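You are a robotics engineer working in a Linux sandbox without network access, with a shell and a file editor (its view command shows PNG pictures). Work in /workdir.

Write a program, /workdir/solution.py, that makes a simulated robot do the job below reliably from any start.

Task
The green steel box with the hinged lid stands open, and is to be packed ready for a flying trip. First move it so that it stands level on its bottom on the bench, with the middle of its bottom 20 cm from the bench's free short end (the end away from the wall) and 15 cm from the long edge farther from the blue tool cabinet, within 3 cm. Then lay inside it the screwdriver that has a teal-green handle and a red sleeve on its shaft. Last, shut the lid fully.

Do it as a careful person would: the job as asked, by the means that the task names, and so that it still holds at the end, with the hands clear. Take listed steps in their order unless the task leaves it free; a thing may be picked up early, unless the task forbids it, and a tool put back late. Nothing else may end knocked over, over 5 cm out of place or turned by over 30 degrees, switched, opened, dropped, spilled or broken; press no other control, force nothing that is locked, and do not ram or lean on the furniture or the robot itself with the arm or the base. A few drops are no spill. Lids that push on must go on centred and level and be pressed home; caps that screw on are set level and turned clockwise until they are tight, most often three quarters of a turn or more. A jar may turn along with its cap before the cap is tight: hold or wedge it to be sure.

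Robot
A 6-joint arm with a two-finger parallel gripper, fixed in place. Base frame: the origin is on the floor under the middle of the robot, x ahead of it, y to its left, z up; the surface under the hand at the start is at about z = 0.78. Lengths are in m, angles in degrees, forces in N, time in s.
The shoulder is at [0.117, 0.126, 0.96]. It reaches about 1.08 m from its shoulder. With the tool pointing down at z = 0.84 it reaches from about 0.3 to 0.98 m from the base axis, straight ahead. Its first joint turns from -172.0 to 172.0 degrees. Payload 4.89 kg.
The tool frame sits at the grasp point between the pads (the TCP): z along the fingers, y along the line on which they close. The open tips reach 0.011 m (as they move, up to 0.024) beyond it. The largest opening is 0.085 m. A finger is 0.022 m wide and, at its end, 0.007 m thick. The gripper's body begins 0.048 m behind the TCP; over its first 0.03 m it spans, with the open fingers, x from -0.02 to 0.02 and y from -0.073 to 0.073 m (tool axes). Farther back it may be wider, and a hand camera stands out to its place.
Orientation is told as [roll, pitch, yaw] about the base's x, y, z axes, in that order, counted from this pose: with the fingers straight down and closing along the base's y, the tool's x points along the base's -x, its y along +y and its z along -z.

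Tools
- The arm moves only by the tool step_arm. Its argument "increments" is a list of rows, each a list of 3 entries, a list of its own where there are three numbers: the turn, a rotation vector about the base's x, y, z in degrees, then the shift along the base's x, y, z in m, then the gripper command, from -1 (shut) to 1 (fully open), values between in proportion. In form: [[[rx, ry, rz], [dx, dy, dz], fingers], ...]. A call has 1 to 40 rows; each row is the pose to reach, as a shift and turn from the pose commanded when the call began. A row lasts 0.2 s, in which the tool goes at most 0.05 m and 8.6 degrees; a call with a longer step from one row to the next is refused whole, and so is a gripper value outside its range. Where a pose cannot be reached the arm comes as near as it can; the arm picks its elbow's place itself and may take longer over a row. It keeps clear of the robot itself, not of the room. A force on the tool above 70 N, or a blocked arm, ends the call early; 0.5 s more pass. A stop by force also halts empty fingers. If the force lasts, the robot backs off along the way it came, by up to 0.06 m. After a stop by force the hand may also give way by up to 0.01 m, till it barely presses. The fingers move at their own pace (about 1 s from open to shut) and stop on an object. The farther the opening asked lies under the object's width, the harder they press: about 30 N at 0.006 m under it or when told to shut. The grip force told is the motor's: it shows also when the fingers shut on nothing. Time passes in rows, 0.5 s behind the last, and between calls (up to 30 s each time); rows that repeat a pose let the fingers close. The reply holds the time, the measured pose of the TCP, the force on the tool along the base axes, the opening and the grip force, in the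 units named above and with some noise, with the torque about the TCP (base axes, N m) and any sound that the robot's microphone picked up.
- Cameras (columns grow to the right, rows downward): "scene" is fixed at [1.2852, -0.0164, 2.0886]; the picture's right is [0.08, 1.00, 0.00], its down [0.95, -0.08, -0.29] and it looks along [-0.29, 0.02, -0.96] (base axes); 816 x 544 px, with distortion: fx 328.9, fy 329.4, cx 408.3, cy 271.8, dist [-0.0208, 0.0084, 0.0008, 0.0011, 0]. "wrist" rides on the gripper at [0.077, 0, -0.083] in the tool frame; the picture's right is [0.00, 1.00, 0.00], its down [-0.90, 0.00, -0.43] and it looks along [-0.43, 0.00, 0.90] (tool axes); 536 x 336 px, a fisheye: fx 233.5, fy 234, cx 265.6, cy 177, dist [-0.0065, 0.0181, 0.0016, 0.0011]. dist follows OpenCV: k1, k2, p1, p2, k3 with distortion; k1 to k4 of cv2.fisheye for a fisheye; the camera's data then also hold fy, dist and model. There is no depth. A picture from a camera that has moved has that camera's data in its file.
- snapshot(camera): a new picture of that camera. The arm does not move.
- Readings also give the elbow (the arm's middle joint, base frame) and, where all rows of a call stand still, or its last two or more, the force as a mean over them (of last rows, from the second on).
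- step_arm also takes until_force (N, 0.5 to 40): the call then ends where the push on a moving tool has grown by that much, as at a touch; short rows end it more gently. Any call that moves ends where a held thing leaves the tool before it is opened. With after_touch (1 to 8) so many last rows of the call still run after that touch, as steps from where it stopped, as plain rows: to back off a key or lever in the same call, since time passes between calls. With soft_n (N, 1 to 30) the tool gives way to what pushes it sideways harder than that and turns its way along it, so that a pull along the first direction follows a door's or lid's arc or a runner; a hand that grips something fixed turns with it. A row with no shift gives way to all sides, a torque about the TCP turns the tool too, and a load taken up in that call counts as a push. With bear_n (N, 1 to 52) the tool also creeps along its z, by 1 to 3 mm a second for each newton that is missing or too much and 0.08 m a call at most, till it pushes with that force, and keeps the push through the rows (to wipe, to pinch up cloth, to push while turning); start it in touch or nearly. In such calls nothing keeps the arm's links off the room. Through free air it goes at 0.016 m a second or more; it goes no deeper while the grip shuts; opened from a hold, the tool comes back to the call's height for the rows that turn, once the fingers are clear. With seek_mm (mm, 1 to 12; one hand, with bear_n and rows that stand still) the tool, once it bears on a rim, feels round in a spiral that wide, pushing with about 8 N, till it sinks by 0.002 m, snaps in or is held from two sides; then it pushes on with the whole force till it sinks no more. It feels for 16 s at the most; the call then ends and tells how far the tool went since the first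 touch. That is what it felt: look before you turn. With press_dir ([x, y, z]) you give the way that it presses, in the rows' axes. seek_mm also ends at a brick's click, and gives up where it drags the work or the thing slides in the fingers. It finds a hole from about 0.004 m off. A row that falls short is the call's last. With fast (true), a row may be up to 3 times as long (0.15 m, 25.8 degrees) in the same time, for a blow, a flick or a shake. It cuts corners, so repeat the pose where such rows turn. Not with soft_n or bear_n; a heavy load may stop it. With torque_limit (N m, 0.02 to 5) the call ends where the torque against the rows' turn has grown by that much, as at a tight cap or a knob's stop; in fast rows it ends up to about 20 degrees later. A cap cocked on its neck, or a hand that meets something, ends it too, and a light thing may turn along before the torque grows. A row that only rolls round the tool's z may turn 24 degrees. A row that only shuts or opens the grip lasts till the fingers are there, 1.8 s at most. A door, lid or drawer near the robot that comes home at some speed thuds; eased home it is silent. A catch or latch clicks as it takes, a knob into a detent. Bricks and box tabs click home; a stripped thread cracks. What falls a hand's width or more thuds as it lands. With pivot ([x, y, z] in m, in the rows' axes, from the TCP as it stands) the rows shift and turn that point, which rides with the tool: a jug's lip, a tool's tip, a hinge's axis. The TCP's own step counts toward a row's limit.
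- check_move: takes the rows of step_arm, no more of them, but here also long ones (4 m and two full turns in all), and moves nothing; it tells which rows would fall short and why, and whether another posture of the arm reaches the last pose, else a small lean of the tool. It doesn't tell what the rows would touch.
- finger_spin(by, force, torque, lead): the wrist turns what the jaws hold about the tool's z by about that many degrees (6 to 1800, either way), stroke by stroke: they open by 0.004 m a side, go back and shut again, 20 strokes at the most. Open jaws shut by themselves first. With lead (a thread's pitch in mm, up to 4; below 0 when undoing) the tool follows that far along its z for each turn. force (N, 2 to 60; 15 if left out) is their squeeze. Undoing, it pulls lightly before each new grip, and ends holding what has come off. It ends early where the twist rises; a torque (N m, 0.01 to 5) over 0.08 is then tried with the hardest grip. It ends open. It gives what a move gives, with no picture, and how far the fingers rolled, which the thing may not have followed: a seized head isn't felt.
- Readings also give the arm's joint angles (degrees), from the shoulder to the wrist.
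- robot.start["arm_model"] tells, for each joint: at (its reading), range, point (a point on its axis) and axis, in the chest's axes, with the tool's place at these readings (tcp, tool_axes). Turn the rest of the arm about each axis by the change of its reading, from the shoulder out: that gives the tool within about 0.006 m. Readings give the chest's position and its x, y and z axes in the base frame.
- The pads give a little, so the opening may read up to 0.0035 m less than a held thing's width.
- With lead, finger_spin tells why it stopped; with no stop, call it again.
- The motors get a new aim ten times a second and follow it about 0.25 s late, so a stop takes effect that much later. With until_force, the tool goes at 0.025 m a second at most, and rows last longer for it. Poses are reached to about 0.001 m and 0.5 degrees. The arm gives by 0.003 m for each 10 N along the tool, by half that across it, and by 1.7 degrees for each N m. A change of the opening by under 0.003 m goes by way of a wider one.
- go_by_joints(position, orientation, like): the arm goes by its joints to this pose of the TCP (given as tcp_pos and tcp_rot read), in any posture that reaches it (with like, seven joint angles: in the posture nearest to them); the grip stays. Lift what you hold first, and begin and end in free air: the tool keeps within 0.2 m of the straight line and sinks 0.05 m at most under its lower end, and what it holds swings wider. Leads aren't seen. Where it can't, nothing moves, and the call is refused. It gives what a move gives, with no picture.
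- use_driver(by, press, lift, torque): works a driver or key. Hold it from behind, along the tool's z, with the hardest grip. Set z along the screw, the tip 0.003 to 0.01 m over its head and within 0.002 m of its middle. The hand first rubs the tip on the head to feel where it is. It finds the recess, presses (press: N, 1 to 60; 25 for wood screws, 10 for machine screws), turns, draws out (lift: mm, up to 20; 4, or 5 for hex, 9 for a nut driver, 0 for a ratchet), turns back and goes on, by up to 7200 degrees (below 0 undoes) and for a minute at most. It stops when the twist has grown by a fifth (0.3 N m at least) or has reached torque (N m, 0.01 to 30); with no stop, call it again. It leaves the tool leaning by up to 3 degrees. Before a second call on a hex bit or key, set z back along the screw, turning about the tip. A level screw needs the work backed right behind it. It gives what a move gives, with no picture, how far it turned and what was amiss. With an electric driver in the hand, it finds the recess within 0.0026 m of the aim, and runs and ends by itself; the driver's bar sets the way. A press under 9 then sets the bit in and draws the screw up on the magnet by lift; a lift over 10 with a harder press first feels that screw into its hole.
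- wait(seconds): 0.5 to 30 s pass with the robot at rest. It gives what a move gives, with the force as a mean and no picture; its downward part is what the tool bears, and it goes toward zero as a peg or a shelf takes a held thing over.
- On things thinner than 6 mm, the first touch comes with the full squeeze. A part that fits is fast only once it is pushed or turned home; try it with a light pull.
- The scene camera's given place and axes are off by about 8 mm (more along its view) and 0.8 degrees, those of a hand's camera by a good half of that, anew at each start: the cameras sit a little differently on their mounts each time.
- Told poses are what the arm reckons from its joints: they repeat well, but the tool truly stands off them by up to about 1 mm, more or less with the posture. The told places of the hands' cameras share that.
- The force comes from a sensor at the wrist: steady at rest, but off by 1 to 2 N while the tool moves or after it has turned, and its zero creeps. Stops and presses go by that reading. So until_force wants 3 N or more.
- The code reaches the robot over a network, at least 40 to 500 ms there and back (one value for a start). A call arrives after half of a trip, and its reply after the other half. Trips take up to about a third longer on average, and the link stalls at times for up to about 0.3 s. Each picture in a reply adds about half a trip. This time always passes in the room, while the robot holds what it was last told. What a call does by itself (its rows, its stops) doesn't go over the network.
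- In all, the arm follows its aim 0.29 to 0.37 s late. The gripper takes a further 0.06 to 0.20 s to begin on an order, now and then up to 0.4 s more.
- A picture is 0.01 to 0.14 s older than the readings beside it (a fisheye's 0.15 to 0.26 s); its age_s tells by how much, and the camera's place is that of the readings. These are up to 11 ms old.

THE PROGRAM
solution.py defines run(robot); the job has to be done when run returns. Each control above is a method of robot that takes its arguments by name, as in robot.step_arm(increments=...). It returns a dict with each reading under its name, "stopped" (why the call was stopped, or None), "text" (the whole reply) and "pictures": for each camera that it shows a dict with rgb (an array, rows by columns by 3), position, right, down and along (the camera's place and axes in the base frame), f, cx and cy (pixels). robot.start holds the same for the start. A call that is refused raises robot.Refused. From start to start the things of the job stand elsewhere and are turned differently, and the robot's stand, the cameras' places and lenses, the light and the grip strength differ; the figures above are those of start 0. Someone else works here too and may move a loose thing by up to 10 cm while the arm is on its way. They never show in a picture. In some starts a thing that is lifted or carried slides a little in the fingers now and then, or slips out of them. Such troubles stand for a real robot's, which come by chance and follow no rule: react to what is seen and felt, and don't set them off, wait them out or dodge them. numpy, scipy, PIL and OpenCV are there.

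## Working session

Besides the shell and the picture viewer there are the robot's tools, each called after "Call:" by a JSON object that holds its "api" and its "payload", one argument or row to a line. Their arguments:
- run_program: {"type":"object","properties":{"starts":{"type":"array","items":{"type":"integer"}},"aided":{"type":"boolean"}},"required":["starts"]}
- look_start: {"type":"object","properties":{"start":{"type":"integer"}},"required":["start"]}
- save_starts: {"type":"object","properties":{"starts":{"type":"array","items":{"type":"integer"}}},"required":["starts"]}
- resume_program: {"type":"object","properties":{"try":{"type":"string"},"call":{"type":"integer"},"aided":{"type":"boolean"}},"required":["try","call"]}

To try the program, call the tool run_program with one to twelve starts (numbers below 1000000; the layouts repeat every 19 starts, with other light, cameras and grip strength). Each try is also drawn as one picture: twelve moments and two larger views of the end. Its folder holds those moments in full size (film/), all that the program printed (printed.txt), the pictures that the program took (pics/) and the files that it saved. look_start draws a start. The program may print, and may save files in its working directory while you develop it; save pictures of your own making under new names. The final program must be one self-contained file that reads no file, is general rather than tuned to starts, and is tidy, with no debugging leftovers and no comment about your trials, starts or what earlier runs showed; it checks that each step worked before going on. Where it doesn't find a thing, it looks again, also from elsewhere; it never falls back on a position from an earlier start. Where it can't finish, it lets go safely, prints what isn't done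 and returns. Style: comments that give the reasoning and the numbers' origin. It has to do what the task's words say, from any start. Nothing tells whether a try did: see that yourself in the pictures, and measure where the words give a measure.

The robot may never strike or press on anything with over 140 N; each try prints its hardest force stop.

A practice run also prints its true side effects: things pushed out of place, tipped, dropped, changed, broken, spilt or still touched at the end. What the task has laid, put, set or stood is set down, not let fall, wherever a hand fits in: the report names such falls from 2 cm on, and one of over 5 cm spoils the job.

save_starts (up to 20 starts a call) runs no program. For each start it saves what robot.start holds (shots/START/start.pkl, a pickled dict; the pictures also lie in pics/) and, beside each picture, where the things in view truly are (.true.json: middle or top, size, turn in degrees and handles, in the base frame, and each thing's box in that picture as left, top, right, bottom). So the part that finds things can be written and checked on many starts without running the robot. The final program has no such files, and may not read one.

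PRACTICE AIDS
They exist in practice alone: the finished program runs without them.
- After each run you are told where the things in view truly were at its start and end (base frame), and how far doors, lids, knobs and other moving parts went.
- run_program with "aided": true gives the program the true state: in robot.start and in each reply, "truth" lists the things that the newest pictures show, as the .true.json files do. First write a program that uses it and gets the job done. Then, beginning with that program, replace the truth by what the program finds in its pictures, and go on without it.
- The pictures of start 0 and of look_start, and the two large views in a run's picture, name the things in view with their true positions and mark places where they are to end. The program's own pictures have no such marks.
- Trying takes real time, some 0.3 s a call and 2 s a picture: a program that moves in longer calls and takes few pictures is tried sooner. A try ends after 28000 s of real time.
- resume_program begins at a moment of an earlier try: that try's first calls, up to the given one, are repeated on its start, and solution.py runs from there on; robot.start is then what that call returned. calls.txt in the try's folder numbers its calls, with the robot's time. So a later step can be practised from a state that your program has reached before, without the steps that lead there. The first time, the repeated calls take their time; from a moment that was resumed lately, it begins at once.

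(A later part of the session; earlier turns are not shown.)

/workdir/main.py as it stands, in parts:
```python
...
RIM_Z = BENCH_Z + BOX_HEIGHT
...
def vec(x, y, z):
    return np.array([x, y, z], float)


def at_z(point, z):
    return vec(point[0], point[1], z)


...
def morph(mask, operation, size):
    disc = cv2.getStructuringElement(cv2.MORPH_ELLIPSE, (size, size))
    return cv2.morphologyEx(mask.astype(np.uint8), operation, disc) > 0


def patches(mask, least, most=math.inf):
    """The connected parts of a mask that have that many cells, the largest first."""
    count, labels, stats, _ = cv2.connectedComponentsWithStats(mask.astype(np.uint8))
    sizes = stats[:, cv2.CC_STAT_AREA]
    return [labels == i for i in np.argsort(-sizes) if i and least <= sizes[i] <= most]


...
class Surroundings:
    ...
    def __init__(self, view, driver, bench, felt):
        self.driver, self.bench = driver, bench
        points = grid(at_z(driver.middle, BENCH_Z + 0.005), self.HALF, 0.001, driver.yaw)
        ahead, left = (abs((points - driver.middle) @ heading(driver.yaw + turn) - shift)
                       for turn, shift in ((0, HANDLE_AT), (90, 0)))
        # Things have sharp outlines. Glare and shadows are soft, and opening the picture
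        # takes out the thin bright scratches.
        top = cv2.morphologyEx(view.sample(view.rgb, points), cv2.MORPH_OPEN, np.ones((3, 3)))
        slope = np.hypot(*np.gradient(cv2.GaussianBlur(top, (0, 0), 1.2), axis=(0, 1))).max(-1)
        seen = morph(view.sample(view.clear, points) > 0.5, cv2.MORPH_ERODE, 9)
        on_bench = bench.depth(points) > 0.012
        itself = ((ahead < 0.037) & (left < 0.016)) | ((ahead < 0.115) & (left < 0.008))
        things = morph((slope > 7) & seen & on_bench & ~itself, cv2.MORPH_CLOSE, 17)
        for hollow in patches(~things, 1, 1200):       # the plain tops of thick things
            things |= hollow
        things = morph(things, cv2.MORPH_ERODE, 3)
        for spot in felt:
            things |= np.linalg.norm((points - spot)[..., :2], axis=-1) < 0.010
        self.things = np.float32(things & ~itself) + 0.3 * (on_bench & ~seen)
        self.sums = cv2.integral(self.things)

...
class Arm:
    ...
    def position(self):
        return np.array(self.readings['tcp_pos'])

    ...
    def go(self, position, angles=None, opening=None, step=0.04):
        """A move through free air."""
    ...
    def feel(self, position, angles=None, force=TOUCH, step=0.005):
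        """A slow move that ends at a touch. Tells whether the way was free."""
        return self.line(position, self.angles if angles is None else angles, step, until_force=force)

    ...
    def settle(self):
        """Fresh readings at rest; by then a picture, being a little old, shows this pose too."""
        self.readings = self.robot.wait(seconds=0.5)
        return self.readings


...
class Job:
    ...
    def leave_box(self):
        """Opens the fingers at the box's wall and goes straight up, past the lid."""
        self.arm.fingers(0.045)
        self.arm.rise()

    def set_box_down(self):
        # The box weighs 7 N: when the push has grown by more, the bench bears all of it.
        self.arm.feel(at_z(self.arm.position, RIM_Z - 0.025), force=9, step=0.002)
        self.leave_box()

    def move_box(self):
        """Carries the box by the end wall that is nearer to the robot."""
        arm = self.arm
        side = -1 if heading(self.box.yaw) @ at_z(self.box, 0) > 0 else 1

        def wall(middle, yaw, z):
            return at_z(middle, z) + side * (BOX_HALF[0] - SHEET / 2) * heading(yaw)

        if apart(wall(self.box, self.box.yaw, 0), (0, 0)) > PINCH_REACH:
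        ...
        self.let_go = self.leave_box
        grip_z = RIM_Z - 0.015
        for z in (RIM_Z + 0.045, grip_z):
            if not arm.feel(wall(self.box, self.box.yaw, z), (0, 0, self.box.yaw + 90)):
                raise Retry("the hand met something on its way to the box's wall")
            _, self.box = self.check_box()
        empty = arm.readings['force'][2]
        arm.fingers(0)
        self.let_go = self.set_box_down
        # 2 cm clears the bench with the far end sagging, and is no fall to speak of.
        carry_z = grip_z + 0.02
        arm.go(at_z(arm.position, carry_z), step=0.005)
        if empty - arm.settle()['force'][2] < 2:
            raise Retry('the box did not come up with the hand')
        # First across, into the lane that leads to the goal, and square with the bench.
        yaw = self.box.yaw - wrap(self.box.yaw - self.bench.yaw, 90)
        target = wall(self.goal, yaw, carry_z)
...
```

```bash
cd /workdir && cat > cmp.py <<'E'
import sys; from lg import *
np.set_printoptions(suppress=True,linewidth=200,precision=1)
for r in sys.argv[1:]:
    print(r); Ls=L(r)
    for i,l in enumerate(Ls):
        n=Ls[min(i+1,len(Ls)-1)]; s=''
        B=th(l,'steel battery box'); D=th(l,'teal screwdriver'); li=th(l,'battery box lid')
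        if B: s+=f" B{B['centre']} y{B['yaw']} t{B['tilt']} L{li and li['now']}"
        if B and n['box'] and 'box' in l['tag']: s+=f" e{(np.array(n['box'][:3])-[*B['centre'][:2],B['yaw']])*[1e3,1e3,1]}"
        if D: s+=f" D{D['centre']} y{D['yaw']}"
        if D and n['driver'] and 'driver' in l['tag'] and 'pack' not in l['tag']: s+=f" e{(np.array(n['driver'][0])-D['centre'])[:2]*1e3}"
        print(' ',i,l['tag'][-26:],l['read']['time_s'],l['read']['tcp_pos'][2],s)
E
python3 cmp.py 010_start3; cut -c1-190 runs/010_start3/moves.txt | grep -v settle | sed "s/'//g"
```

```text
010_start3
  0 survey/lookouts 3.9 1.1  B[1.073, -0.061, 0.817] y0.0 t0 L105.0 D[0.552, 0.462, 0.791] y77.0
  1 survey/lookouts 8.1 1.1504  B[1.073, -0.061, 0.817] y0.0 t0 L105.0 D[0.552, 0.462, 0.791] y77.0
  2 survey/lookouts 12.9 1.1193  B[1.073, -0.061, 0.817] y0.0 t0 L105.0 D[0.552, 0.462, 0.791] y77.0
  3 next_step/look_at_box 20.3 1.1204  B[1.073, -0.061, 0.817] y0.0 t0 L105.0 D[0.552, 0.462, 0.791] y77.0
  4 next_step/look_at_box 22.9 1.1199  B[1.073, -0.061, 0.817] y0.0 t0 L105.0 e[ 1.6 -2.9  0.6] D[0.552, 0.462, 0.791] y77.0
  5 pull_box/check_box 33.3 0.9199  B[1.073, -0.061, 0.817] y0.0 t0 L105.0 e[ 1.6 -2.9  0.6] D[0.552, 0.462, 0.791] y77.0
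  6 next_step/look_at_box 49.7 1.1202  B[0.952, -0.069, 0.817] y-7.0 t0 L105.0 e[ 0.7 -2.6  0.6] D[0.552, 0.462, 0.791] y77.0
  7 move_box/check_box 62.2 0.9008  B[0.952, -0.069, 0.817] y-7.0 t0 L105.0 e[-1.6 -0.8  0.2] D[0.552, 0.462, 0.791] y77.0
  8 move_box/check_box 67.0 0.8397  B[0.952, -0.069, 0.817] y-7.0 t0 L105.0 e[-343.3   18.3    7. ] D[0.552, 0.462, 0.791] y77.0
  9 next_step/look_at_box 90.0 1.1199  B[0.609, -0.054, 0.817] y0.0 t0 L97.6 e[ 0.3 -1.  -0.2] D[0.552, 0.462, 0.791] y77.0
  10 pick_driver/look_at_driver 96.4 0.9603  B[0.609, -0.054, 0.817] y0.0 t0 L97.6 D[0.552, 0.462, 0.791] y77.0 e[-0.5 -1.1]
  11 pick_driver/grip_driver 105.2 0.8519  B[0.609, -0.054, 0.817] y0.0 t0 L97.6 D[0.552, 0.462, 0.791] y77.0 e[-0.6 -0.8]
  12 pick_driver/grip_driver 110.6 0.8063  B[0.609, -0.054, 0.817] y0.0 t0 L97.6 D[0.552, 0.462, 0.791] y77.0 e[ 22.1 118.3]
  13 pick_driver/look_at_driver 125.2 0.9597  B[0.609, -0.054, 0.817] y0.0 t0 L97.6 D[0.574, 0.581, 0.791] y77.0 e[-0.8 -3.3]
  14 pick_driver/grip_driver 133.9 0.8518  B[0.609, -0.054, 0.817] y0.0 t0 L97.6 D[0.574, 0.581, 0.791] y77.0 e[-0.5 -2. ]
  15 pick_driver/grip_driver 139.3 0.8065  B[0.609, -0.054, 0.817] y0.0 t0 L97.6 D[0.574, 0.581, 0.791] y77.0 e[-0.4 -1.1]
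  16 pack_driver/check_box 159.1 1.0698  B[0.609, -0.054, 0.817] y0.0 t0 L97.6 e[-0.3 -1.3  0.1] D[0.61, -0.054, 1.054] y0.0
  17 pack_driver/check_box 168.3 0.9251  B[0.609, -0.054, 0.817] y0.0 t0 L97.6 e[ 0.2 -0.2 -0. ] D[0.611, -0.054, 0.909] y0.0
  18 pack_driver/check_box 173.4 0.89  B[0.609, -0.054, 0.817] y0.0 t0 L97.6 e[0.4 0.2 0.2] D[0.611, -0.054, 0.874] y0.0
  19 next_step/look_at_box 192.0 1.1201  B[0.609, -0.054, 0.817] y0.0 t0 L97.7 e[ 0.8 -0.5 -0. ] D[0.611, -0.057, 0.795] y0.0
  20 swing_lid/check_box 200.1 1.0384  B[0.609, -0.054, 0.817] y0.0 t0 L97.7 e[ 0.6 -0.7 -0.2] D[0.611, -0.057, 0.795] y0.0
  21 swing_lid/check_box 205.1 0.9991  B[0.609, -0.054, 0.817] y0.0 t0 L97.7 e[ 0.8 -0.7 -0.1] D[0.611, -0.057, 0.795] y0.0
  22 swing_lid/check_box 209.1 0.9785  B[0.609, -0.054, 0.817] y0.0 t0 L97.7 e[ 0.8 -0.7 -0.1] D[0.611, -0.057, 0.795] y0.0
  23 next_step/look_at_box 233.6 1.1201  B[0.608, -0.055, 0.817] y1.0 t0 L-0.0 e[ 1.8  0.3 -1.1] D[0.61, -0.058, 0.795] y1.0
[go, <genexpr>] 2.8 [0.6002, 0.3006, 1.0994] [-0.1, -0.1, -70.1] [-0.2, 1.1, 2.0] 0.0853  []
[go, <genexpr>] 6.9 [0.6604, 0.2201, 1.1505] [0.2, 0.2, 0.1] [-0.1, -0.2, -0.2] 0.0853  []
[go, <genexpr>] 11.8 [0.6196, 0.1199, 1.1193] [-0.3, -0.4, 90.0] [0.4, -1.2, -2.5] 0.0853  []
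[go, <genexpr>] 19.1 [0.8404, -0.0369, 1.1204] [0.1, -13.7, 0.1] [-0.2, 0.0, -0.3] 0.0853  []
[go, <genexpr>] 21.7 [0.8401, -0.0635, 1.1197] [-0.1, -18.4, -0.2] [-0.6, 0.1, -0.3] 0.0853  []
[go, <genexpr>] 24.9 [0.9755, -0.0649, 1.07] [-0.1, -29.9, 0.7] [-0.3, 0.2, -0.8] 0.0  []
[feel, <genexpr>] 32.1 [1.0056, -0.0647, 0.9202] [-0.1, -30.2, 0.7] [0.1, -0.1, 0.0] 0.0  []
[feel, <genexpr>] 37.4 [1.0056, -0.0647, 0.8484] [-0.1, -30.2, 0.7] [0.1, -0.3, -0.3] 0.0  []
[feel, <genexpr>] 43.7 [0.866, -0.0609, 0.8495] [-0.1, -30.1, 0.7] [4.6, 1.0, 5.2] 0.0  []
[go, <genexpr>] 44.7 [0.8749, -0.0606, 0.8477] [-0.1, -30.1, 0.7] [0.4, 0.4, -0.1] 0.0  []
[go, <genexpr>] 47.1 [0.8754, -0.0607, 1.0701] [-0.1, -30.1, 0.7] [-0.2, 0.5, -0.2] 0.0  []
[go, <genexpr>] 48.5 [0.8404, -0.0611, 1.1201] [0.1, -10.7, 0.0] [0.7, 0.1, 0.1] 0.0791  []
[go, <genexpr>] 53.4 [0.8496, -0.0602, 1.0696] [0.1, 0.0, 83.8] [0.2, -1.4, -1.3] 0.0473  []
[feel, <genexpr>] 61.0 [0.8498, -0.0603, 0.9008] [0.0, 0.0, 83.7] [0.3, -0.1, -0.3] 0.0473  []
[feel, <genexpr>] 65.9 [0.848, -0.0573, 0.8396] [0.0, 0.0, 83.2] [0.1, -0.2, 0.4] 0.0473  []
[move_box, fingers] 69.4 [0.8481, -0.0573, 0.8397] [0.0, 0.0, 83.2] [0.6, -0.5, 0.4] 0.0027  []
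[go, <genexpr>] 71.3 [0.847, -0.0578, 0.8596] [0.4, 0.1, 83.2] [-0.3, 0.0, -7.3] 0.0032  []
[go, <genexpr>] 73.5 [0.8476, -0.0511, 0.8602] [0.2, 0.0, 89.5] [0.1, -0.2, -7.0] 0.0032  []
[go, <genexpr>] 79.1 [0.5051, -0.0507, 0.8599] [0.2, 0.0, 90.0] [0.5, 0.0, -7.0] 0.0032  []
[feel, <genexpr>] 81.4 [0.5053, -0.0512, 0.8506] [-0.8, -0.5, 90.0] [-0.1, 0.1, -5.2] 0.0027 stopped in row 8: the force on the tool changed by []
[leave_box, fingers] 83.0 [0.5052, -0.0511, 0.8507] [-0.2, -0.2, 90.0] [-0.4, 0.1, -0.3] 0.0448  []
[go, <genexpr>] 85.4 [0.5049, -0.0509, 1.0696] [-0.2, -0.1, 90.0] [-0.1, 0.3, 0.4] 0.0448  []
[go, <genexpr>] 88.8 [0.6394, -0.05, 1.1197] [0.0, 0.4, 0.3] [-0.3, 2.0, 2.4] 0.0848  []
[go, <genexpr>] 93.9 [0.559, 0.4889, 1.0698] [0.1, 0.3, 76.2] [-0.4, 0.4, 0.4] 0.0848  []
[go, <genexpr>] 95.3 [0.56, 0.4887, 0.9599] [0.1, -0.3, 76.6] [-0.5, 0.4, 0.9] 0.0848  []
[go, <genexpr>] 98.9 [0.5642, 0.5178, 0.9606] [-0.2, 0.1, 77.1] [0.4, 0.5, 0.0] 0.0181  []
[feel, <genexpr>] 104.1 [0.5653, 0.5175, 0.8516] [-0.1, 0.1, 76.6] [-0.2, 0.1, 0.6] 0.0181  []
[feel, <genexpr>] 109.5 [0.5652, 0.5174, 0.8061] [0.2, -0.3, 76.6] [0.4, -0.1, 0.0] 0.0181  []
[grip_driver, fingers] 112.5 [0.5652, 0.5174, 0.8062] [0.2, -0.3, 76.6] [0.4, 0.0, -0.2] 0.0035  []
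[feel, <genexpr>] 119.4 [0.588, 0.6357, 0.8061] [0.2, -0.3, 76.6] [0.3, -0.3, -0.1] 0.0035  []
[leave_driver, fingers] 120.6 [0.5879, 0.6357, 0.806] [0.2, -0.3, 76.6] [-0.1, -0.3, -0.3] 0.014  []
[go, <genexpr>] 122.2 [0.5877, 0.6355, 0.9251] [0.2, -0.3, 76.6] [-0.3, -0.3, -0.1] 0.014  []
[go, <genexpr>] 124.1 [0.5807, 0.6099, 0.9597] [-0.1, 0.2, 77.2] [0.1, -0.4, -0.2] 0.0853  []
[go, <genexpr>] 127.5 [0.5647, 0.5419, 0.9598] [0.0, -0.2, 76.2] [0.2, -0.4, -0.2] 0.0367  []
[feel, <genexpr>] 132.7 [0.5651, 0.5429, 0.8515] [0.0, -0.2, 76.2] [0.2, -0.3, 0.3] 0.0367  []
[feel, <genexpr>] 138.1 [0.5648, 0.5437, 0.8063] [0.1, 0.3, 76.2] [0.4, -0.3, 0.0] 0.0367  []
[grip_driver, fingers] 141.1 [0.5648, 0.5437, 0.8065] [0.0, 0.3, 76.7] [0.1, -0.6, 0.5] 0.0251  []
[lift_driver, <genexpr>] 144.2 [0.5647, 0.5437, 0.8212] [0.1, 0.3, 76.7] [0.0, -0.3, -1.1] 0.0251  []
[lift_driver, <genexpr>] 147.4 [0.5646, 0.5436, 0.8467] [0.0, 0.2, 76.7] [-0.4, -0.1, -1.8] 0.0251  []
[lift_driver, <genexpr>] 150.2 [0.5646, 0.5439, 0.925] [0.0, 0.3, 76.7] [0.0, 0.1, -1.0] 0.0251  []
[go, <genexpr>] 153.1 [0.5649, 0.5441, 1.0703] [0.1, 0.3, 76.7] [0.1, -0.3, -1.1] 0.0251  []
[go, <genexpr>] 158.0 [0.5723, -0.0551, 1.0703] [-0.1, -0.3, -0.3] [-0.4, 1.5, 1.3] 0.0251  []
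[feel, <genexpr>] 167.2 [0.5733, -0.055, 0.925] [0.2, -0.3, -0.2] [-0.2, -0.4, -0.1] 0.0243  []
[feel, <genexpr>] 172.3 [0.5737, -0.0544, 0.8898] [0.1, 0.3, 0.2] [0.2, 0.4, -0.6] 0.0243  []
[feel, <genexpr>] 183.7 [0.5734, -0.054, 0.8119] [0.1, 0.3, 0.2] [0.0, -0.4, -0.7] 0.0243  []
[feel, <genexpr>] 184.8 [0.5736, -0.0542, 0.8118] [0.1, 0.3, 0.1] [-0.1, -0.2, 0.2] 0.0243 stopped in row 2: the force on the tool changed by []
[leave_driver, fingers] 186.0 [0.5731, -0.0553, 0.8119] [0.1, 0.3, 0.1] [0.1, 0.3, -0.3] 0.034  []
[go, <genexpr>] 187.6 [0.573, -0.0551, 0.9252] [0.0, 0.3, 0.1] [-0.1, 0.2, -0.6] 0.034  []
[go, <genexpr>] 189.4 [0.5726, -0.0549, 1.0697] [0.0, 0.3, 0.2] [0.3, 0.1, -0.3] 0.034  []
[go, <genexpr>] 190.8 [0.6401, -0.0545, 1.12] [-0.1, 0.4, 0.2] [-0.2, -0.1, -0.4] 0.0853  []
[go, <genexpr>] 194.7 [0.6104, 0.155, 1.1196] [-52.8, -0.4, 0.2] [0.0, -0.4, 3.0] 0.0248  []
[feel, <genexpr>] 198.9 [0.6094, 0.1538, 1.0383] [-52.6, 0.2, -0.4] [0.2, 0.3, -0.2] 0.0248  []
[feel, <genexpr>] 203.9 [0.6101, 0.1023, 0.999] [-52.6, 0.0, -0.3] [0.6, -0.1, 0.3] 0.0248  []
[feel, <genexpr>] 208.0 [0.61, 0.0744, 0.9784] [-52.6, 0.1, 0.2] [0.1, 0.2, 0.1] 0.0248  []
[swing_lid, fingers] 210.8 [0.6098, 0.0745, 0.9774] [-52.6, -0.3, 0.0] [0.2, 0.1, 0.2] 0.0081  []
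[next_step, swing_lid] 219.3 [0.6102, -0.1073, 0.9102] [39.8, 0.1, 0.4] [0.3, 0.0, -6.8] 0.0081  []
[feel, <genexpr>] 225.3 [0.6098, -0.1121, 0.8969] [46.0, 0.1, 0.2] [0.8, 0.5, -1.8] 0.0081 stopped in row 21: the force on the tool changed b []
[leave_lid, fingers] 226.7 [0.6104, -0.1116, 0.8961] [46.4, -0.1, -0.3] [-0.3, 0.4, -0.7] 0.0219  []
[go, <genexpr>] 228.3 [0.6094, -0.1619, 0.9445] [46.3, -0.1, -0.4] [-0.1, 0.3, -1.5] 0.0219  []
[go, <genexpr>] 230.3 [0.6093, -0.1615, 1.1002] [46.2, -0.1, -0.4] [-0.4, 0.0, -0.8] 0.0219  []
[go, <genexpr>] 232.5 [0.6411, -0.0547, 1.12] [0.5, 0.0, 0.0] [-0.1, -0.4, 2.1] 0.0853  []
```

View /workdir/runs/010_start3/film.png

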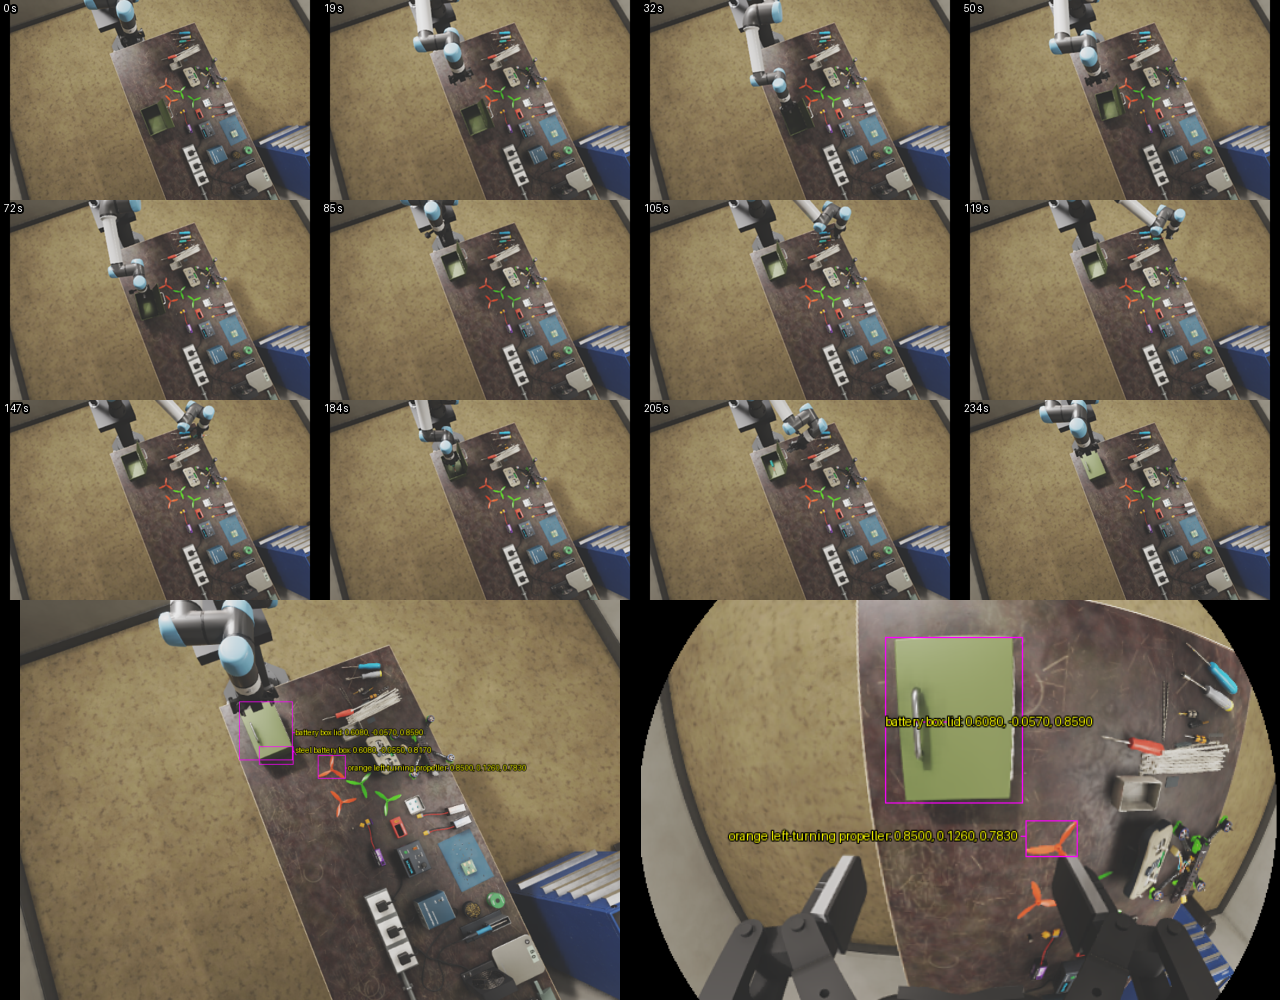

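```bash
cd /workdir && python3 - <<'E'
s=open('main.py').read()
a=s.index("    def set_box_down(self):"); b=s.index("    def move_box(self):")
s=s[:a]+'''    def set_box_down(self, empty):
        """Lowers the box until the hand bears no more than it did when empty, and lets go."""
        arm, lowest = self.arm, RIM_Z - 0.025
        arm.feel(at_z(arm.position, lowest), force=4, step=0.002)
        # The sagging far end touches first, so the rest goes in small steps, by weight.
        for _ in range(15):
            if arm.settle()['force'][2] > empty - 0.7 or arm.position[2] < lowest:
                break
            arm.go(arm.position - vec(0, 0, 0.002))
        self.leave_box()

'''+s[b:]
s=s.replace("self.let_go = self.set_box_down","self.let_go = lambda: self.set_box_down(empty)")
s=s.replace("""        things = morph((slope > 7) & seen & on_bench & ~itself, cv2.MORPH_CLOSE, 17)
""","""        things = np.zeros_like(seen)
        for outline in patches((slope > 7) & seen & on_bench & ~itself, 20):
            things |= outline & (slope[outline].max() > 12)
        things = morph(things, cv2.MORPH_CLOSE, 17)
""")
open('main.py','w').write(s)
E
python3 t7.py | grep -E "sd " | awk '$2>100'; cat main.py dev_tail.py > solution.py
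```

```text
    sd 405 0.058 [0.1   0.005 0.   ] 0 0.5
    sd 474 0.058 [0.1   0.005 0.   ] 0 0.5
    sd 427 0.058 [0.1   0.005 0.   ] 0 0.5
    sd 461 0.058 [0.1   0.005 0.   ] 0 0.5
    sd 415 0.058 [0.1   0.005 0.   ] 0 0.5
    sd 113 0.058 [0.01 0.02 0.  ] 0 0.3
    sd 440 0.058 [0.1   0.005 0.   ] 0 0.5
```

Call:
{"api": "run_program", "payload": {
  "starts": [1,2,4,5,6,24],
  "aided": true
}}

```text
start 1: the program ran to its end; ended at 213 s after 110 calls; force stops 0; side effects: none; picture: runs/011_start1/film.png
truly, at the start (base frame, m): steel battery box middle [0.759, -0.05, 0.817], turned 0.0 degrees; bare bench edge top [0.98, -0.075, 0.78], turned 180.0 degrees; teal screwdriver middle [0.502, 0.462, 0.791], turned 77.0 degrees; steel battery box top [0.759, -0.05, 0.783], turned 0.0 degrees; battery box lid middle [0.759, 0.043, 0.927], turned to 105.0 degrees (shut 0.0, open 105.0)
truly, at the end (base frame, m): steel battery box middle [0.555, -0.049, 0.817], turned 1.0 degrees; bare bench edge top [0.98, -0.075, 0.78], turned 180.0 degrees; battery box lid middle [0.555, -0.051, 0.859], turned to -0.0 degrees (shut 0.0, open 105.0); orange left-turning propeller middle [0.8, 0.125, 0.783], turned -81.0 degrees
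truly, parts that move: battery box lid turns from 0 (shut) to 105 (open) degrees: 105 at the start, -0 to 105 on the way, -0 at the end; roll stick turns from 0 (shut) to 22 (open) degrees: -0 at the start, -0 to -0 on the way, -0 at the end; transmitter model wheel turns from 0 (shut) to 360 (open) degrees: -0 at the start, -0 to -0 on the way, -0 at the end; pitch stick turns from 0 (shut) to 24 (open) degrees: -0.1 at the start, -0.1 to -0.1 on the way, -0.1 at the end; transmitter select key slides from 0 (shut) to 1 (open) mm: -0 at the start, -0 to -0 on the way, -0 at the end; transmitter back key slides from 0 (shut) to 1 (open) mm: -0 at the start, -0 to -0 on the way, -0 at the end; transmitter cal key slides from 0 (shut) to 1 (open) mm: -0 at the start, -0 to -0 on the way, -0 at the end; front right motor turns from 0 (shut) to 360 (open) degrees: -0 at the start, -0 to -0 on the way, -0 at the end
Done: the box stands 3 mm from its place, with the screwdriver inside and the lid shut.

start 2: the program ran to its end; ended at 488 s after 293 calls; force stops 0; side effects: red driver was pushed out of place; picture: runs/011_start2/film.png
truly, at the start (base frame, m): steel battery box middle [0.778, -0.021, 0.817], turned 0.0 degrees; bare bench edge top [1.03, -0.075, 0.78], turned 180.0 degrees; teal screwdriver middle [0.552, 0.462, 0.791], turned 77.0 degrees; steel battery box top [0.778, -0.021, 0.783], turned 0.0 degrees; battery box lid middle [0.778, 0.072, 0.927], turned to 105.0 degrees (shut 0.0, open 105.0); blue screwdriver middle [0.465, 0.433, 0.792], turned -109.0 degrees; grey nut driver middle [0.512, 0.424, 0.792], turned -102.0 degrees; striped hex driver middle [0.566, 0.381, 0.787], turned -82.0 degrees; black hex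 driver middle [0.58, 0.419, 0.787], turned 105.0 degrees; steel tweezers middle [0.571, 0.322, 0.782], turned -174.0 degrees; orange precision screwdriver middle [0.61, 0.419, 0.787], turned -92.0 degrees; 200 mm cable tie middle [0.632, 0.407, 0.796], turned 97.0 degrees; grey shrink tube middle [0.627, 0.385, 0.784], turned 102.0 degrees
truly, at the end (base frame, m): steel battery box middle [0.608, -0.048, 0.817], turned 1.0 degrees; bare bench edge top [1.03, -0.075, 0.78], turned 180.0 degrees; battery box lid middle [0.608, -0.05, 0.859], turned to -0.0 degrees (shut 0.0, open 105.0); orange left-turning propeller middle [0.849, 0.125, 0.783], turned -84.0 degrees
truly, parts that move: battery box lid turns from 0 (shut) to 105 (open) degrees: 105 at the start, -0 to 105 on the way, -0 at the end; roll stick turns from 0 (shut) to 22 (open) degrees: -0 at the start, -0 to -0 on the way, -0 at the end; transmitter model wheel turns from 0 (shut) to 360 (open) degrees: -0 at the start, -0 to -0 on the way, -0 at the end; pitch stick turns from 0 (shut) to 24 (open) degrees: -0.1 at the start, -0.1 to -0.1 on the way, -0.1 at the end; transmitter select key slides from 0 (shut) to 1 (open) mm: -0 at the start, -0 to -0 on the way, -0 at the end; transmitter back key slides from 0 (shut) to 1 (open) mm: -0 at the start, -0 to -0 on the way, -0 at the end; front right motor turns from 0 (shut) to 360 (open) degrees: -0 at the start, -0 to -0 on the way, -0 at the end; throttle stick turns from -24 (shut) to 24 (open) degrees: -24 at the start, -24 to -24 on the way, -24 at the end
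The screwdriver slipped out of the fingers.
Looking again: a move was cut short (stopped in row 20: the held thing left the tool; the commanded pose is now the measured one).
The screwdriver slipped out of the fingers.
Looking again: a move was cut short (stopped in row 1: the held thing left the tool; the commanded pose is now the measured one).
A finger came down on something beside the screwdriver.
A finger came down on something beside the screwdriver.
A finger came down on something beside the screwdriver.
Done: the box stands 2 mm from its place, with the screwdriver inside and the lid shut.

start 4: the program ran to its end; ended at 206 s after 111 calls; force stops 0; side effects: none; picture: runs/011_start4/film.png
truly, at the start (base frame, m): steel battery box middle [0.905, -0.096, 0.817], turned 0.0 degrees; bare bench edge top [1.03, -0.025, 0.78], turned 180.0 degrees; teal screwdriver middle [0.552, 0.512, 0.791], turned 77.0 degrees; steel battery box top [0.905, -0.096, 0.783], turned 0.0 degrees; battery box lid middle [0.905, -0.003, 0.927], turned to 105.0 degrees (shut 0.0, open 105.0)
truly, at the end (base frame, m): steel battery box middle [0.607, -0.001, 0.817], turned 1.0 degrees; bare bench edge top [1.03, -0.025, 0.78], turned 180.0 degrees; battery box lid middle [0.607, -0.003, 0.859], turned to -0.0 degrees (shut 0.0, open 105.0); orange left-turning propeller middle [0.85, 0.175, 0.783], turned -81.0 degrees
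truly, parts that move: battery box lid turns from 0 (shut) to 105 (open) degrees: 105 at the start, -0 to 105 on the way, -0 at the end; transmitter model wheel turns from 0 (shut) to 360 (open) degrees: -0 at the start, -0 to -0 on the way, -0 at the end; roll stick turns from 0 (shut) to 22 (open) degrees: -0 at the start, -0 to -0 on the way, -0 at the end; pitch stick turns from 0 (shut) to 24 (open) degrees: -0.1 at the start, -0.1 to -0.1 on the way, -0.1 at the end; transmitter select key slides from 0 (shut) to 1 (open) mm: -0 at the start, -0 to -0 on the way, -0 at the end; throttle stick turns from -24 (shut) to 24 (open) degrees: -24 at the start, -24 to -24 on the way, -24 at the end; front right motor turns from 0 (shut) to 360 (open) degrees: -0 at the start, -0 to -0 on the way, -0 at the end
Done: the box stands 4 mm from its place, with the screwdriver inside and the lid shut.

start 5: the program ran to its end; ended at 218 s after 109 calls; force stops 0; side effects: none; picture: runs/011_start5/film.png
truly, at the start (base frame, m): steel battery box middle [0.906, -0.102, 0.817], turned 0.0 degrees; bare bench edge top [0.98, -0.075, 0.78], turned 180.0 degrees; teal screwdriver middle [0.502, 0.462, 0.791], turned 77.0 degrees; steel battery box top [0.906, -0.102, 0.783], turned 0.0 degrees; battery box lid middle [0.906, -0.009, 0.927], turned to 105.0 degrees (shut 0.0, open 105.0)
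truly, at the end (base frame, m): steel battery box middle [0.555, -0.05, 0.817], turned 1.0 degrees; bare bench edge top [0.98, -0.075, 0.78], turned 180.0 degrees; battery box lid middle [0.555, -0.052, 0.859], turned to -0.0 degrees (shut 0.0, open 105.0); orange left-turning propeller middle [0.8, 0.125, 0.783], turned -81.0 degrees
truly, parts that move: battery box lid turns from 0 (shut) to 105 (open) degrees: 105 at the start, -0 to 105 on the way, -0 at the end; roll stick turns from 0 (shut) to 22 (open) degrees: -0 at the start, -0 to -0 on the way, -0 at the end; transmitter model wheel turns from 0 (shut) to 360 (open) degrees: -0 at the start, -0 to -0 on the way, -0 at the end; pitch stick turns from 0 (shut) to 24 (open) degrees: -0.1 at the start, -0.1 to -0.1 on the way, -0.1 at the end; transmitter select key slides from 0 (shut) to 1 (open) mm: -0 at the start, -0 to -0 on the way, -0 at the end; transmitter back key slides from 0 (shut) to 1 (open) mm: -0 at the start, -0 to -0 on the way, -0 at the end; transmitter cal key slides from 0 (shut) to 1 (open) mm: -0 at the start, -0 to -0 on the way, -0 at the end; beeper switch turns from -16 (shut) to 16 (open) degrees: -16 at the start, -16 to -16 on the way, -16 at the end
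Done: the box stands 1 mm from its place, with the screwdriver inside and the lid shut.

start 6: the program ran to its end; ended at 262 s after 124 calls; force stops 0; side effects: none; picture: runs/011_start6/film.png
truly, at the start (base frame, m): steel battery box middle [0.949, -0.067, 0.817], turned 0.0 degrees; bare bench edge top [1.03, -0.075, 0.78], turned 180.0 degrees; teal screwdriver middle [0.552, 0.462, 0.791], turned 77.0 degrees; steel battery box top [0.949, -0.067, 0.783], turned 0.0 degrees; battery box lid middle [0.949, 0.026, 0.927], turned to 105.0 degrees (shut 0.0, open 105.0)
truly, at the end (base frame, m): bare bench edge top [1.03, -0.075, 0.78], turned 180.0 degrees; battery box lid middle [0.605, -0.051, 0.859], turned to -0.0 degrees (shut 0.0, open 105.0); orange left-turning propeller middle [0.85, 0.126, 0.783], turned -81.0 degrees
truly, parts that move: battery box lid turns from 0 (shut) to 105 (open) degrees: 105 at the start, -0 to 105 on the way, -0 at the end; roll stick turns from 0 (shut) to 22 (open) degrees: -0 at the start, -0 to -0 on the way, -0 at the end; transmitter model wheel turns from 0 (shut) to 360 (open) degrees: -0 at the start, -0 to -0 on the way, -0 at the end; pitch stick turns from 0 (shut) to 24 (open) degrees: -0.1 at the start, -0.1 to -0.1 on the way, -0.1 at the end; transmitter select key slides from 0 (shut) to 1 (open) mm: -0 at the start, -0 to -0 on the way, -0 at the end; beeper switch turns from -16 (shut) to 16 (open) degrees: -16 at the start, -16 to -16 on the way, -16 at the end; front right motor turns from 0 (shut) to 360 (open) degrees: -0 at the start, -0 to -0 on the way, -0 at the end
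Looking again: the box is no longer where it was.
Done: the box stands 1 mm from its place, with the screwdriver inside and the lid shut.

start 24: the program ran to its end; ended at 218 s after 109 calls; force stops 0; side effects: none; picture: runs/011_start24/film.png
truly, at the start (base frame, m): steel battery box middle [0.906, -0.102, 0.817], turned 0.0 degrees; bare bench edge top [0.98, -0.075, 0.78], turned 180.0 degrees; teal screwdriver middle [0.502, 0.462, 0.791], turned 77.0 degrees; steel battery box top [0.906, -0.102, 0.783], turned 0.0 degrees; battery box lid middle [0.906, -0.009, 0.927], turned to 105.0 degrees (shut 0.0, open 105.0); red screwdriver middle [0.587, 0.251, 0.792], turned -95.0 degrees; white parts tray middle [0.676, 0.276, 0.797], turned -178.0 degrees; orange left-turning propeller middle [0.8, 0.126, 0.783], turned -81.0 degrees; transmitter model wheel middle [0.822, 0.328, 0.847], turned to -0.0 degrees (shut 0.0, open 360.0); steel tweezers middle [0.521, 0.322, 0.782], turned -174.0 degrees
truly, at the end (base frame, m): steel battery box middle [0.558, -0.048, 0.817], turned 2.0 degrees; bare bench edge top [0.98, -0.075, 0.78], turned 180.0 degrees; battery box lid middle [0.558, -0.051, 0.859], turned to -0.0 degrees (shut 0.0, open 105.0); orange left-turning propeller middle [0.8, 0.126, 0.783], turned -81.0 degrees
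truly, parts that move: battery box lid turns from 0 (shut) to 105 (open) degrees: 105 at the start, -0 to 105 on the way, -0 at the end; transmitter model wheel turns from 0 (shut) to 360 (open) degrees: -0 at the start, -0 to -0 on the way, -0 at the end; roll stick turns from 0 (shut) to 22 (open) degrees: -0 at the start, -0 to -0 on the way, -0 at the end; pitch stick turns from 0 (shut) to 24 (open) degrees: -0.1 at the start, -0.1 to -0.1 on the way, -0.1 at the end; transmitter select key slides from 0 (shut) to 1 (open) mm: -0 at the start, -0 to -0 on the way, -0 at the end; transmitter back key slides from 0 (shut) to 1 (open) mm: -0 at the start, -0 to -0 on the way, -0 at the end; transmitter cal key slides from 0 (shut) to 1 (open) mm: -0 at the start, -0 to -0 on the way, -0 at the end; beeper switch turns from -16 (shut) to 16 (open) degrees: -16 at the start, -16 to -16 on the way, -16 at the end
Done: the box stands 1 mm from its place, with the screwdriver inside and the lid shut.
```

```bash
cd /workdir && python3 cmp.py 011_start2 | sed -E 's/B\[0.6[^]]*\] y[-0-9.]+ t0 L[0-9.]+//' | cut -c1-150; python3 cmp.py 011_start6 | head -12| cut -c1-130;  python3 cmp.py 011_start24 | sed -n '8,20p'| cut -c1-170; cut -c1-170 runs/011_start2/moves.txt | sed "s/'//g; s/, <genexpr>//" | awk '{print NR": "$0}' | grep -B3 -A1 "held thing" | cut -c1-150
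```

```text
011_start2
  0 survey/lookouts 3.7 1.1003  B[0.778, -0.021, 0.817] y0.0 t0 L105.0 D[0.552, 0.462, 0.791] y77.0
  1 survey/lookouts 7.8 1.1494  B[0.778, -0.021, 0.817] y0.0 t0 L105.0 D[0.552, 0.462, 0.791] y77.0
  2 survey/lookouts 12.2 1.1198  B[0.778, -0.021, 0.817] y0.0 t0 L105.0 D[0.552, 0.462, 0.791] y77.0
  3 next_step/look_at_box 18.3 1.1199  B[0.778, -0.021, 0.817] y0.0 t0 L105.0 e[0.5 0.  0. ] D[0.552, 0.462, 0.791] y77.0
  4 move_box/check_box 30.7 0.8991  B[0.778, -0.021, 0.817] y0.0 t0 L105.0 e[-1.5  0.9  0. ] D[0.552, 0.462, 0.791] y77.0
  5 move_box/check_box 35.1 0.8404  B[0.778, -0.021, 0.817] y0.0 t0 L105.0 e[-169.3  -25.7    0. ] D[0.552, 0.462, 0.791] y77.0
  6 next_step/look_at_box 58.5 1.1194   e[0.3 0.9 0.1] D[0.552, 0.462, 0.791] y77.0
  7 pick_driver/look_at_driver 64.5 0.9605   D[0.552, 0.462, 0.791] y77.0 e[-1.6 -0.1]
  8 pick_driver/grip_driver 72.7 0.8515   D[0.552, 0.462, 0.791] y77.0 e[-1.3 -0.1]
  9 pick_driver/grip_driver 77.8 0.807   D[0.552, 0.462, 0.791] y77.0 e[ 19.8 108.5]
  10 pick_driver/look_at_driver 90.9 0.9605   D[0.572, 0.571, 0.791] y77.0 e[-2. -1.]
  11 pick_driver/grip_driver 98.9 0.8521   D[0.572, 0.571, 0.791] y77.0 e[-2.4 -2.1]
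  12 pick_driver/grip_driver 104.0 0.8062   D[0.572, 0.571, 0.791] y77.0 e[-2.2 -1.9]
  13 pick_driver/look_at_driver 115.8 0.9601   D[0.576, 0.582, 0.791] y76.0 e[-2.5 -2.6]
  14 pick_driver/grip_driver 123.8 0.8515   D[0.576, 0.582, 0.791] y76.0 e[-2.4 -1.7]
  15 pick_driver/grip_driver 128.9 0.8067   D[0.576, 0.582, 0.791] y76.0 e[-2.1  0.4]
  16 next_step/look_at_box 149.5 1.1194   e[1.1 0.6 0.4] D[0.706, 0.191, 0.791] y-21.0
  17 pick_driver/look_at_driver 157.7 0.9592   D[0.706, 0.191, 0.791] y-21.0
  18 look_at_driver/lookouts 165.3 1.1001   D[0.706, 0.191, 0.791] y-21.0
  19 look_at_driver/lookouts 169.6 1.1504   D[0.706, 0.191, 0.791] y-21.0
  20 look_at_driver/lookouts 174.2 1.1194   D[0.706, 0.191, 0.791] y-21.0 e[-1.  -0.9]
  21 pick_driver/look_at_driver 180.9 0.9605   D[0.706, 0.191, 0.791] y-21.0 e[0.3 0.4]
  22 pick_driver/grip_driver 189.2 0.8509   D[0.706, 0.191, 0.791] y-21.0 e[0.2 0.5]
  23 pick_driver/grip_driver 194.0 0.8094   D[0.706, 0.191, 0.791] y-21.0 e[ -8.7 -22.7]
  24 pick_driver/look_at_driver 206.4 1.0705   D[0.697, 0.168, 0.791] y-22.0 e[-0.6 -0.2]
  25 pick_driver/grip_driver 219.5 0.8515   D[0.697, 0.168, 0.791] y-22.0 e[0.7 0.3]
  26 pick_driver/grip_driver 224.5 0.8107   D[0.697, 0.168, 0.791] y-22.0 e[1.5 0.1]
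  27 next_step/look_at_box 240.2 1.1202   e[0.8 0.9 0.3] D[0.722, 0.116, 0.791] y9.0
  28 pick_driver/look_at_driver 245.8 1.0704   D[0.722, 0.116, 0.791] y9.0 e[-0.5 -0.2]
  29 pick_driver/look_at_driver 249.6 1.0696   D[0.722, 0.116, 0.791] y9.0 e[-0.1 -0. ]
  30 pick_driver/grip_driver 257.6 0.9708   D[0.722, 0.116, 0.791] y9.0 e[-0.3  0.6]
  31 pick_driver/look_at_driver 262.7 1.0697   D[0.722, 0.116, 0.791] y9.0 e[-1.1  0.1]
  32 pick_driver/grip_driver 276.1 0.8517   D[0.722, 0.116, 0.791] y9.0 e[-0.3  1. ]
  33 pick_driver/grip_driver 281.1 0.8069   D[0.722, 0.116, 0.791] y9.0 e[-29.6  -4.1]
  34 pick_driver/look_at_driver 293.9 1.0695   D[0.692, 0.112, 0.791] y9.0 e[-0.6  0.7]
  35 pick_driver/grip_driver 301.8 0.9732   D[0.692, 0.112, 0.791] y9.0 e[0.4 0.5]
  36 pick_driver/look_at_driver 307.0 1.0702   D[0.692, 0.112, 0.791] y9.0 e[-0.3  0.6]
  37 pick_driver/grip_driver 320.4 0.8515   D[0.692, 0.112, 0.791] y9.0 e[-0.   1.2]
  38 pick_driver/grip_driver 325.4 0.8061   D[0.692, 0.112, 0.791] y9.0 e[-41.9   4.5]
  39 pick_driver/look_at_driver 338.0 1.0697   D[0.65, 0.117, 0.791] y8.0 e[-0.1  0.4]
  40 pick_driver/grip_driver 345.6 0.9822   D[0.65, 0.117, 0.791] y8.0 e[0.4 0.7]
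  41 pick_driver/look_at_driver 350.5 1.0706   D[0.65, 0.117, 0.791] y8.0 e[-0.9  0.6]
  42 pick_driver/grip_driver 363.8 0.8519   D[0.65, 0.117, 0.791] y8.0 e[-0.   1.3]
  43 pick_driver/grip_driver 368.9 0.8062   D[0.65, 0.117, 0.791] y8.0 e[101.    2.4]
  44 pick_driver/look_at_driver 384.9 1.0708   D[0.751, 0.119, 0.791] y8.0 e[-0.4 -0.3]
  45 pick_driver/grip_driver 397.4 0.8522   D[0.751, 0.119, 0.791] y8.0 e[0.9 0.7]
  46 pick_driver/grip_driver 402.4 0.8064   D[0.751, 0.119, 0.791] y8.0 e[1.1 1. ]
  47 pack_driver/check_box 418.0 1.0699   e[0.2 0.9 0.7] D[0.609, -0.047, 1.055] y0.0
  48 pack_driver/check_box 426.9 0.925   e[0.4 1.6 0.4] D[0.608, -0.047, 0.91] y1.0
  49 pack_driver/check_box 431.4 0.89   e[0.3 1.7 0.2] D[0.608, -0.047, 0.876] y1.0
  50 next_step/look_at_box 449.5 1.1195   e[0.9 0.4 0.3] D[0.608, -0.045, 0.795] y1.0
  51 swing_lid/check_box 457.1 1.0388   e[ 0.6 -0.1 -0. ] D[0.608, -0.045, 0.795] y1.0
  52 swing_lid/check_box 461.7 0.999   e[ 0.6 -0.3 -0.1] D[0.608, -0.045, 0.795] y1.0
  53 swing_lid/check_box 465.1 0.9785   e[ 0.6 -0.3 -0.1] D[0.608, -0.045, 0.795] y1.0
  54 next_step/look_at_box 487.8 1.1201  B[0.608, -0.048, 0.817] y1.0 t0 L-0.0 e[ 0.6 -0.3 -1.1] D[0.607, -0.046, 0.795] y1.0
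011_start6
  0 survey/lookouts 4.1 1.1005  B[0.949, -0.067, 0.817] y0.0 t0 L105.0 D[0.552, 0.462, 0.791] y77.0
  1 survey/lookouts 8.9 1.1495  B[0.949, -0.067, 0.817] y0.0 t0 L105.0 D[0.552, 0.462, 0.791] y77.0
  2 survey/lookouts 14.3 1.1201  B[0.949, -0.067, 0.817] y0.0 t0 L105.0 D[0.552, 0.462, 0.791] y77.0
  3 next_step/look_at_box 22.2 1.12  B[0.949, -0.067, 0.817] y0.0 t0 L105.0 e[0.9 0.5 0.1] D[0.552, 0.462, 0.791] y77.0
  4 move_box/check_box 35.5 0.9008  B[1.005, -0.021, 0.817] y8.0 t0 L105.0 e[-55.1 -45.5  -7.9] D[0.552, 0.462, 0.791] y77.0
  5 next_step/look_at_box 44.9 1.1206  B[1.005, -0.021, 0.817] y8.0 t0 L105.0 e[-55.1 -45.5  -7.9] D[0.552, 0.462, 0.791] y77.0
  6 next_step/look_at_box 48.1 1.1203  B[1.005, -0.021, 0.817] y8.0 t0 L105.0 e[1.5 0.6 0.4] D[0.552, 0.462, 0.791] y77.0
  7 move_box/check_box 61.7 0.9005  B[1.005, -0.021, 0.817] y8.0 t0 L105.0 e[-0.2  0.8  0.4] D[0.552, 0.462, 0.791] y77.0
  8 move_box/check_box 67.1 0.8396  B[1.005, -0.021, 0.817] y8.0 t0 L105.0 e[-398.3  -27.7   -8. ] D[0.552, 0.462, 0.791] y77.0
  9 next_step/look_at_box 101.3 1.1203  B[0.607, -0.05, 0.817] y0.0 t0 L103.9 e[-0.6  0.9 -0.4] D[0.552, 0.462, 0.791] y77.0
  10 pick_driver/look_at_driver 108.5 0.9592  B[0.607, -0.05, 0.817] y0.0 t0 L103.9 D[0.552, 0.462, 0.791] y77.0 e[-0.9  1.3]
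  6 next_step/look_at_box 68.0 1.1199  B[0.558, -0.049, 0.817] y0.0 t0 L105.0 e[ 1.9 -1.9  0.9] D[0.502, 0.462, 0.791] y77.0
  7 pick_driver/look_at_driver 75.0 0.9602  B[0.558, -0.049, 0.817] y0.0 t0 L105.0 D[0.502, 0.462, 0.791] y77.0 e[-0.   0.5]
  8 pick_driver/grip_driver 84.1 0.8521  B[0.558, -0.049, 0.817] y0.0 t0 L105.0 D[0.502, 0.462, 0.791] y77.0 e[0.1 1. ]
  9 pick_driver/grip_driver 89.8 0.8067  B[0.558, -0.049, 0.817] y0.0 t0 L105.0 D[0.502, 0.462, 0.791] y77.0 e[17.1 99.5]
  10 pick_driver/look_at_driver 104.1 0.9606  B[0.558, -0.049, 0.817] y0.0 t0 L105.0 D[0.519, 0.561, 0.791] y77.0 e[-0.   0.4]
  11 pick_driver/grip_driver 113.0 0.8521  B[0.558, -0.049, 0.817] y0.0 t0 L105.0 D[0.519, 0.561, 0.791] y77.0 e[0.4 2. ]
  12 pick_driver/grip_driver 118.5 0.8061  B[0.558, -0.049, 0.817] y0.0 t0 L105.0 D[0.519, 0.561, 0.791] y77.0 e[0.5 2.6]
  13 pack_driver/check_box 139.1 1.0701  B[0.558, -0.049, 0.817] y0.0 t0 L105.0 e[-0.3 -0.5  0. ] D[0.558, -0.051, 1.055] y1.0
  14 pack_driver/check_box 148.9 0.9251  B[0.558, -0.049, 0.817] y0.0 t0 L105.0 e[0.9 0.7 0.2] D[0.556, -0.049, 0.91] y0.0
  15 pack_driver/check_box 154.2 0.8899  B[0.558, -0.049, 0.817] y0.0 t0 L105.0 e[0.6 1.6 0.3] D[0.557, -0.048, 0.875] y0.0
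  16 next_step/look_at_box 173.4 1.1198  B[0.558, -0.049, 0.817] y0.0 t0 L105.0 e[ 1.5 -1.3  0.9] D[0.556, -0.05, 0.795] y0.0
  17 swing_lid/check_box 183.1 1.0148  B[0.558, -0.049, 0.817] y0.0 t0 L105.0 e[1.2 0.4 0.2] D[0.556, -0.05, 0.795] y0.0
  18 swing_lid/check_box 188.5 0.987  B[0.558, -0.049, 0.817] y0.0 t0 L105.0 e[1.3 0.6 0.3] D[0.556, -0.05, 0.795] y0.0
67: [lift_driver] 138.6 [0.5644, 0.5447, 0.9245] [-0.1, 0.1, 75.9] [0.1, 0.0, -1.3] 0.0252  []
68: [lift_driver, settle] 139.7 [0.5644, 0.5448, 0.9246] [-0.1, 0.1, 75.9] [-0.3, 0.2, -0.9] 0.0252  []
69: [go] 141.3 [0.5646, 0.5449, 1.0706] [-0.1, 0.1, 75.9] [0.1, 0.8, -1.0] 0.0252  []
70: [go] 146.1 [0.5727, -0.0346, 1.0709] [0.2, 0.0, 1.9] [1.7, -1.8, 1.4] 0.0 stopped in row 20: the held thing left the tool; t [heard: thud]
71: [still_held, settle] 147.2 [0.5727, -0.0344, 1.0707] [0.3, 0.1, 1.9] [1.6, -0.6, 1.5] 0.0  []
--
112: [lift_driver, settle] 232.4 [0.6642, 0.1816, 0.8463] [0.1, -0.1, -21.6] [-0.9, 0.7, -0.9] 0.0252  []
113: [lift_driver] 233.9 [0.6641, 0.1817, 0.9254] [0.1, -0.1, -21.6] [-0.1, -0.1, -0.3] 0.002  [heard: thud]
114: [lift_driver, settle] 234.9 [0.6641, 0.1817, 0.9252] [0.1, -0.1, -21.6] [0.0, 0.3, -0.1] 0.0  []
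115: [go] 235.7 [0.6639, 0.1816, 0.9256] [0.1, -0.1, -21.6] [0.1, 0.3, 0.6] 0.0 stopped in row 1: the held thing left the tool; th []
116: [go] 237.3 [0.6638, 0.1818, 1.07] [0.1, -0.1, -21.6] [-0.5, -0.3, -0.4] 0.0  []
```

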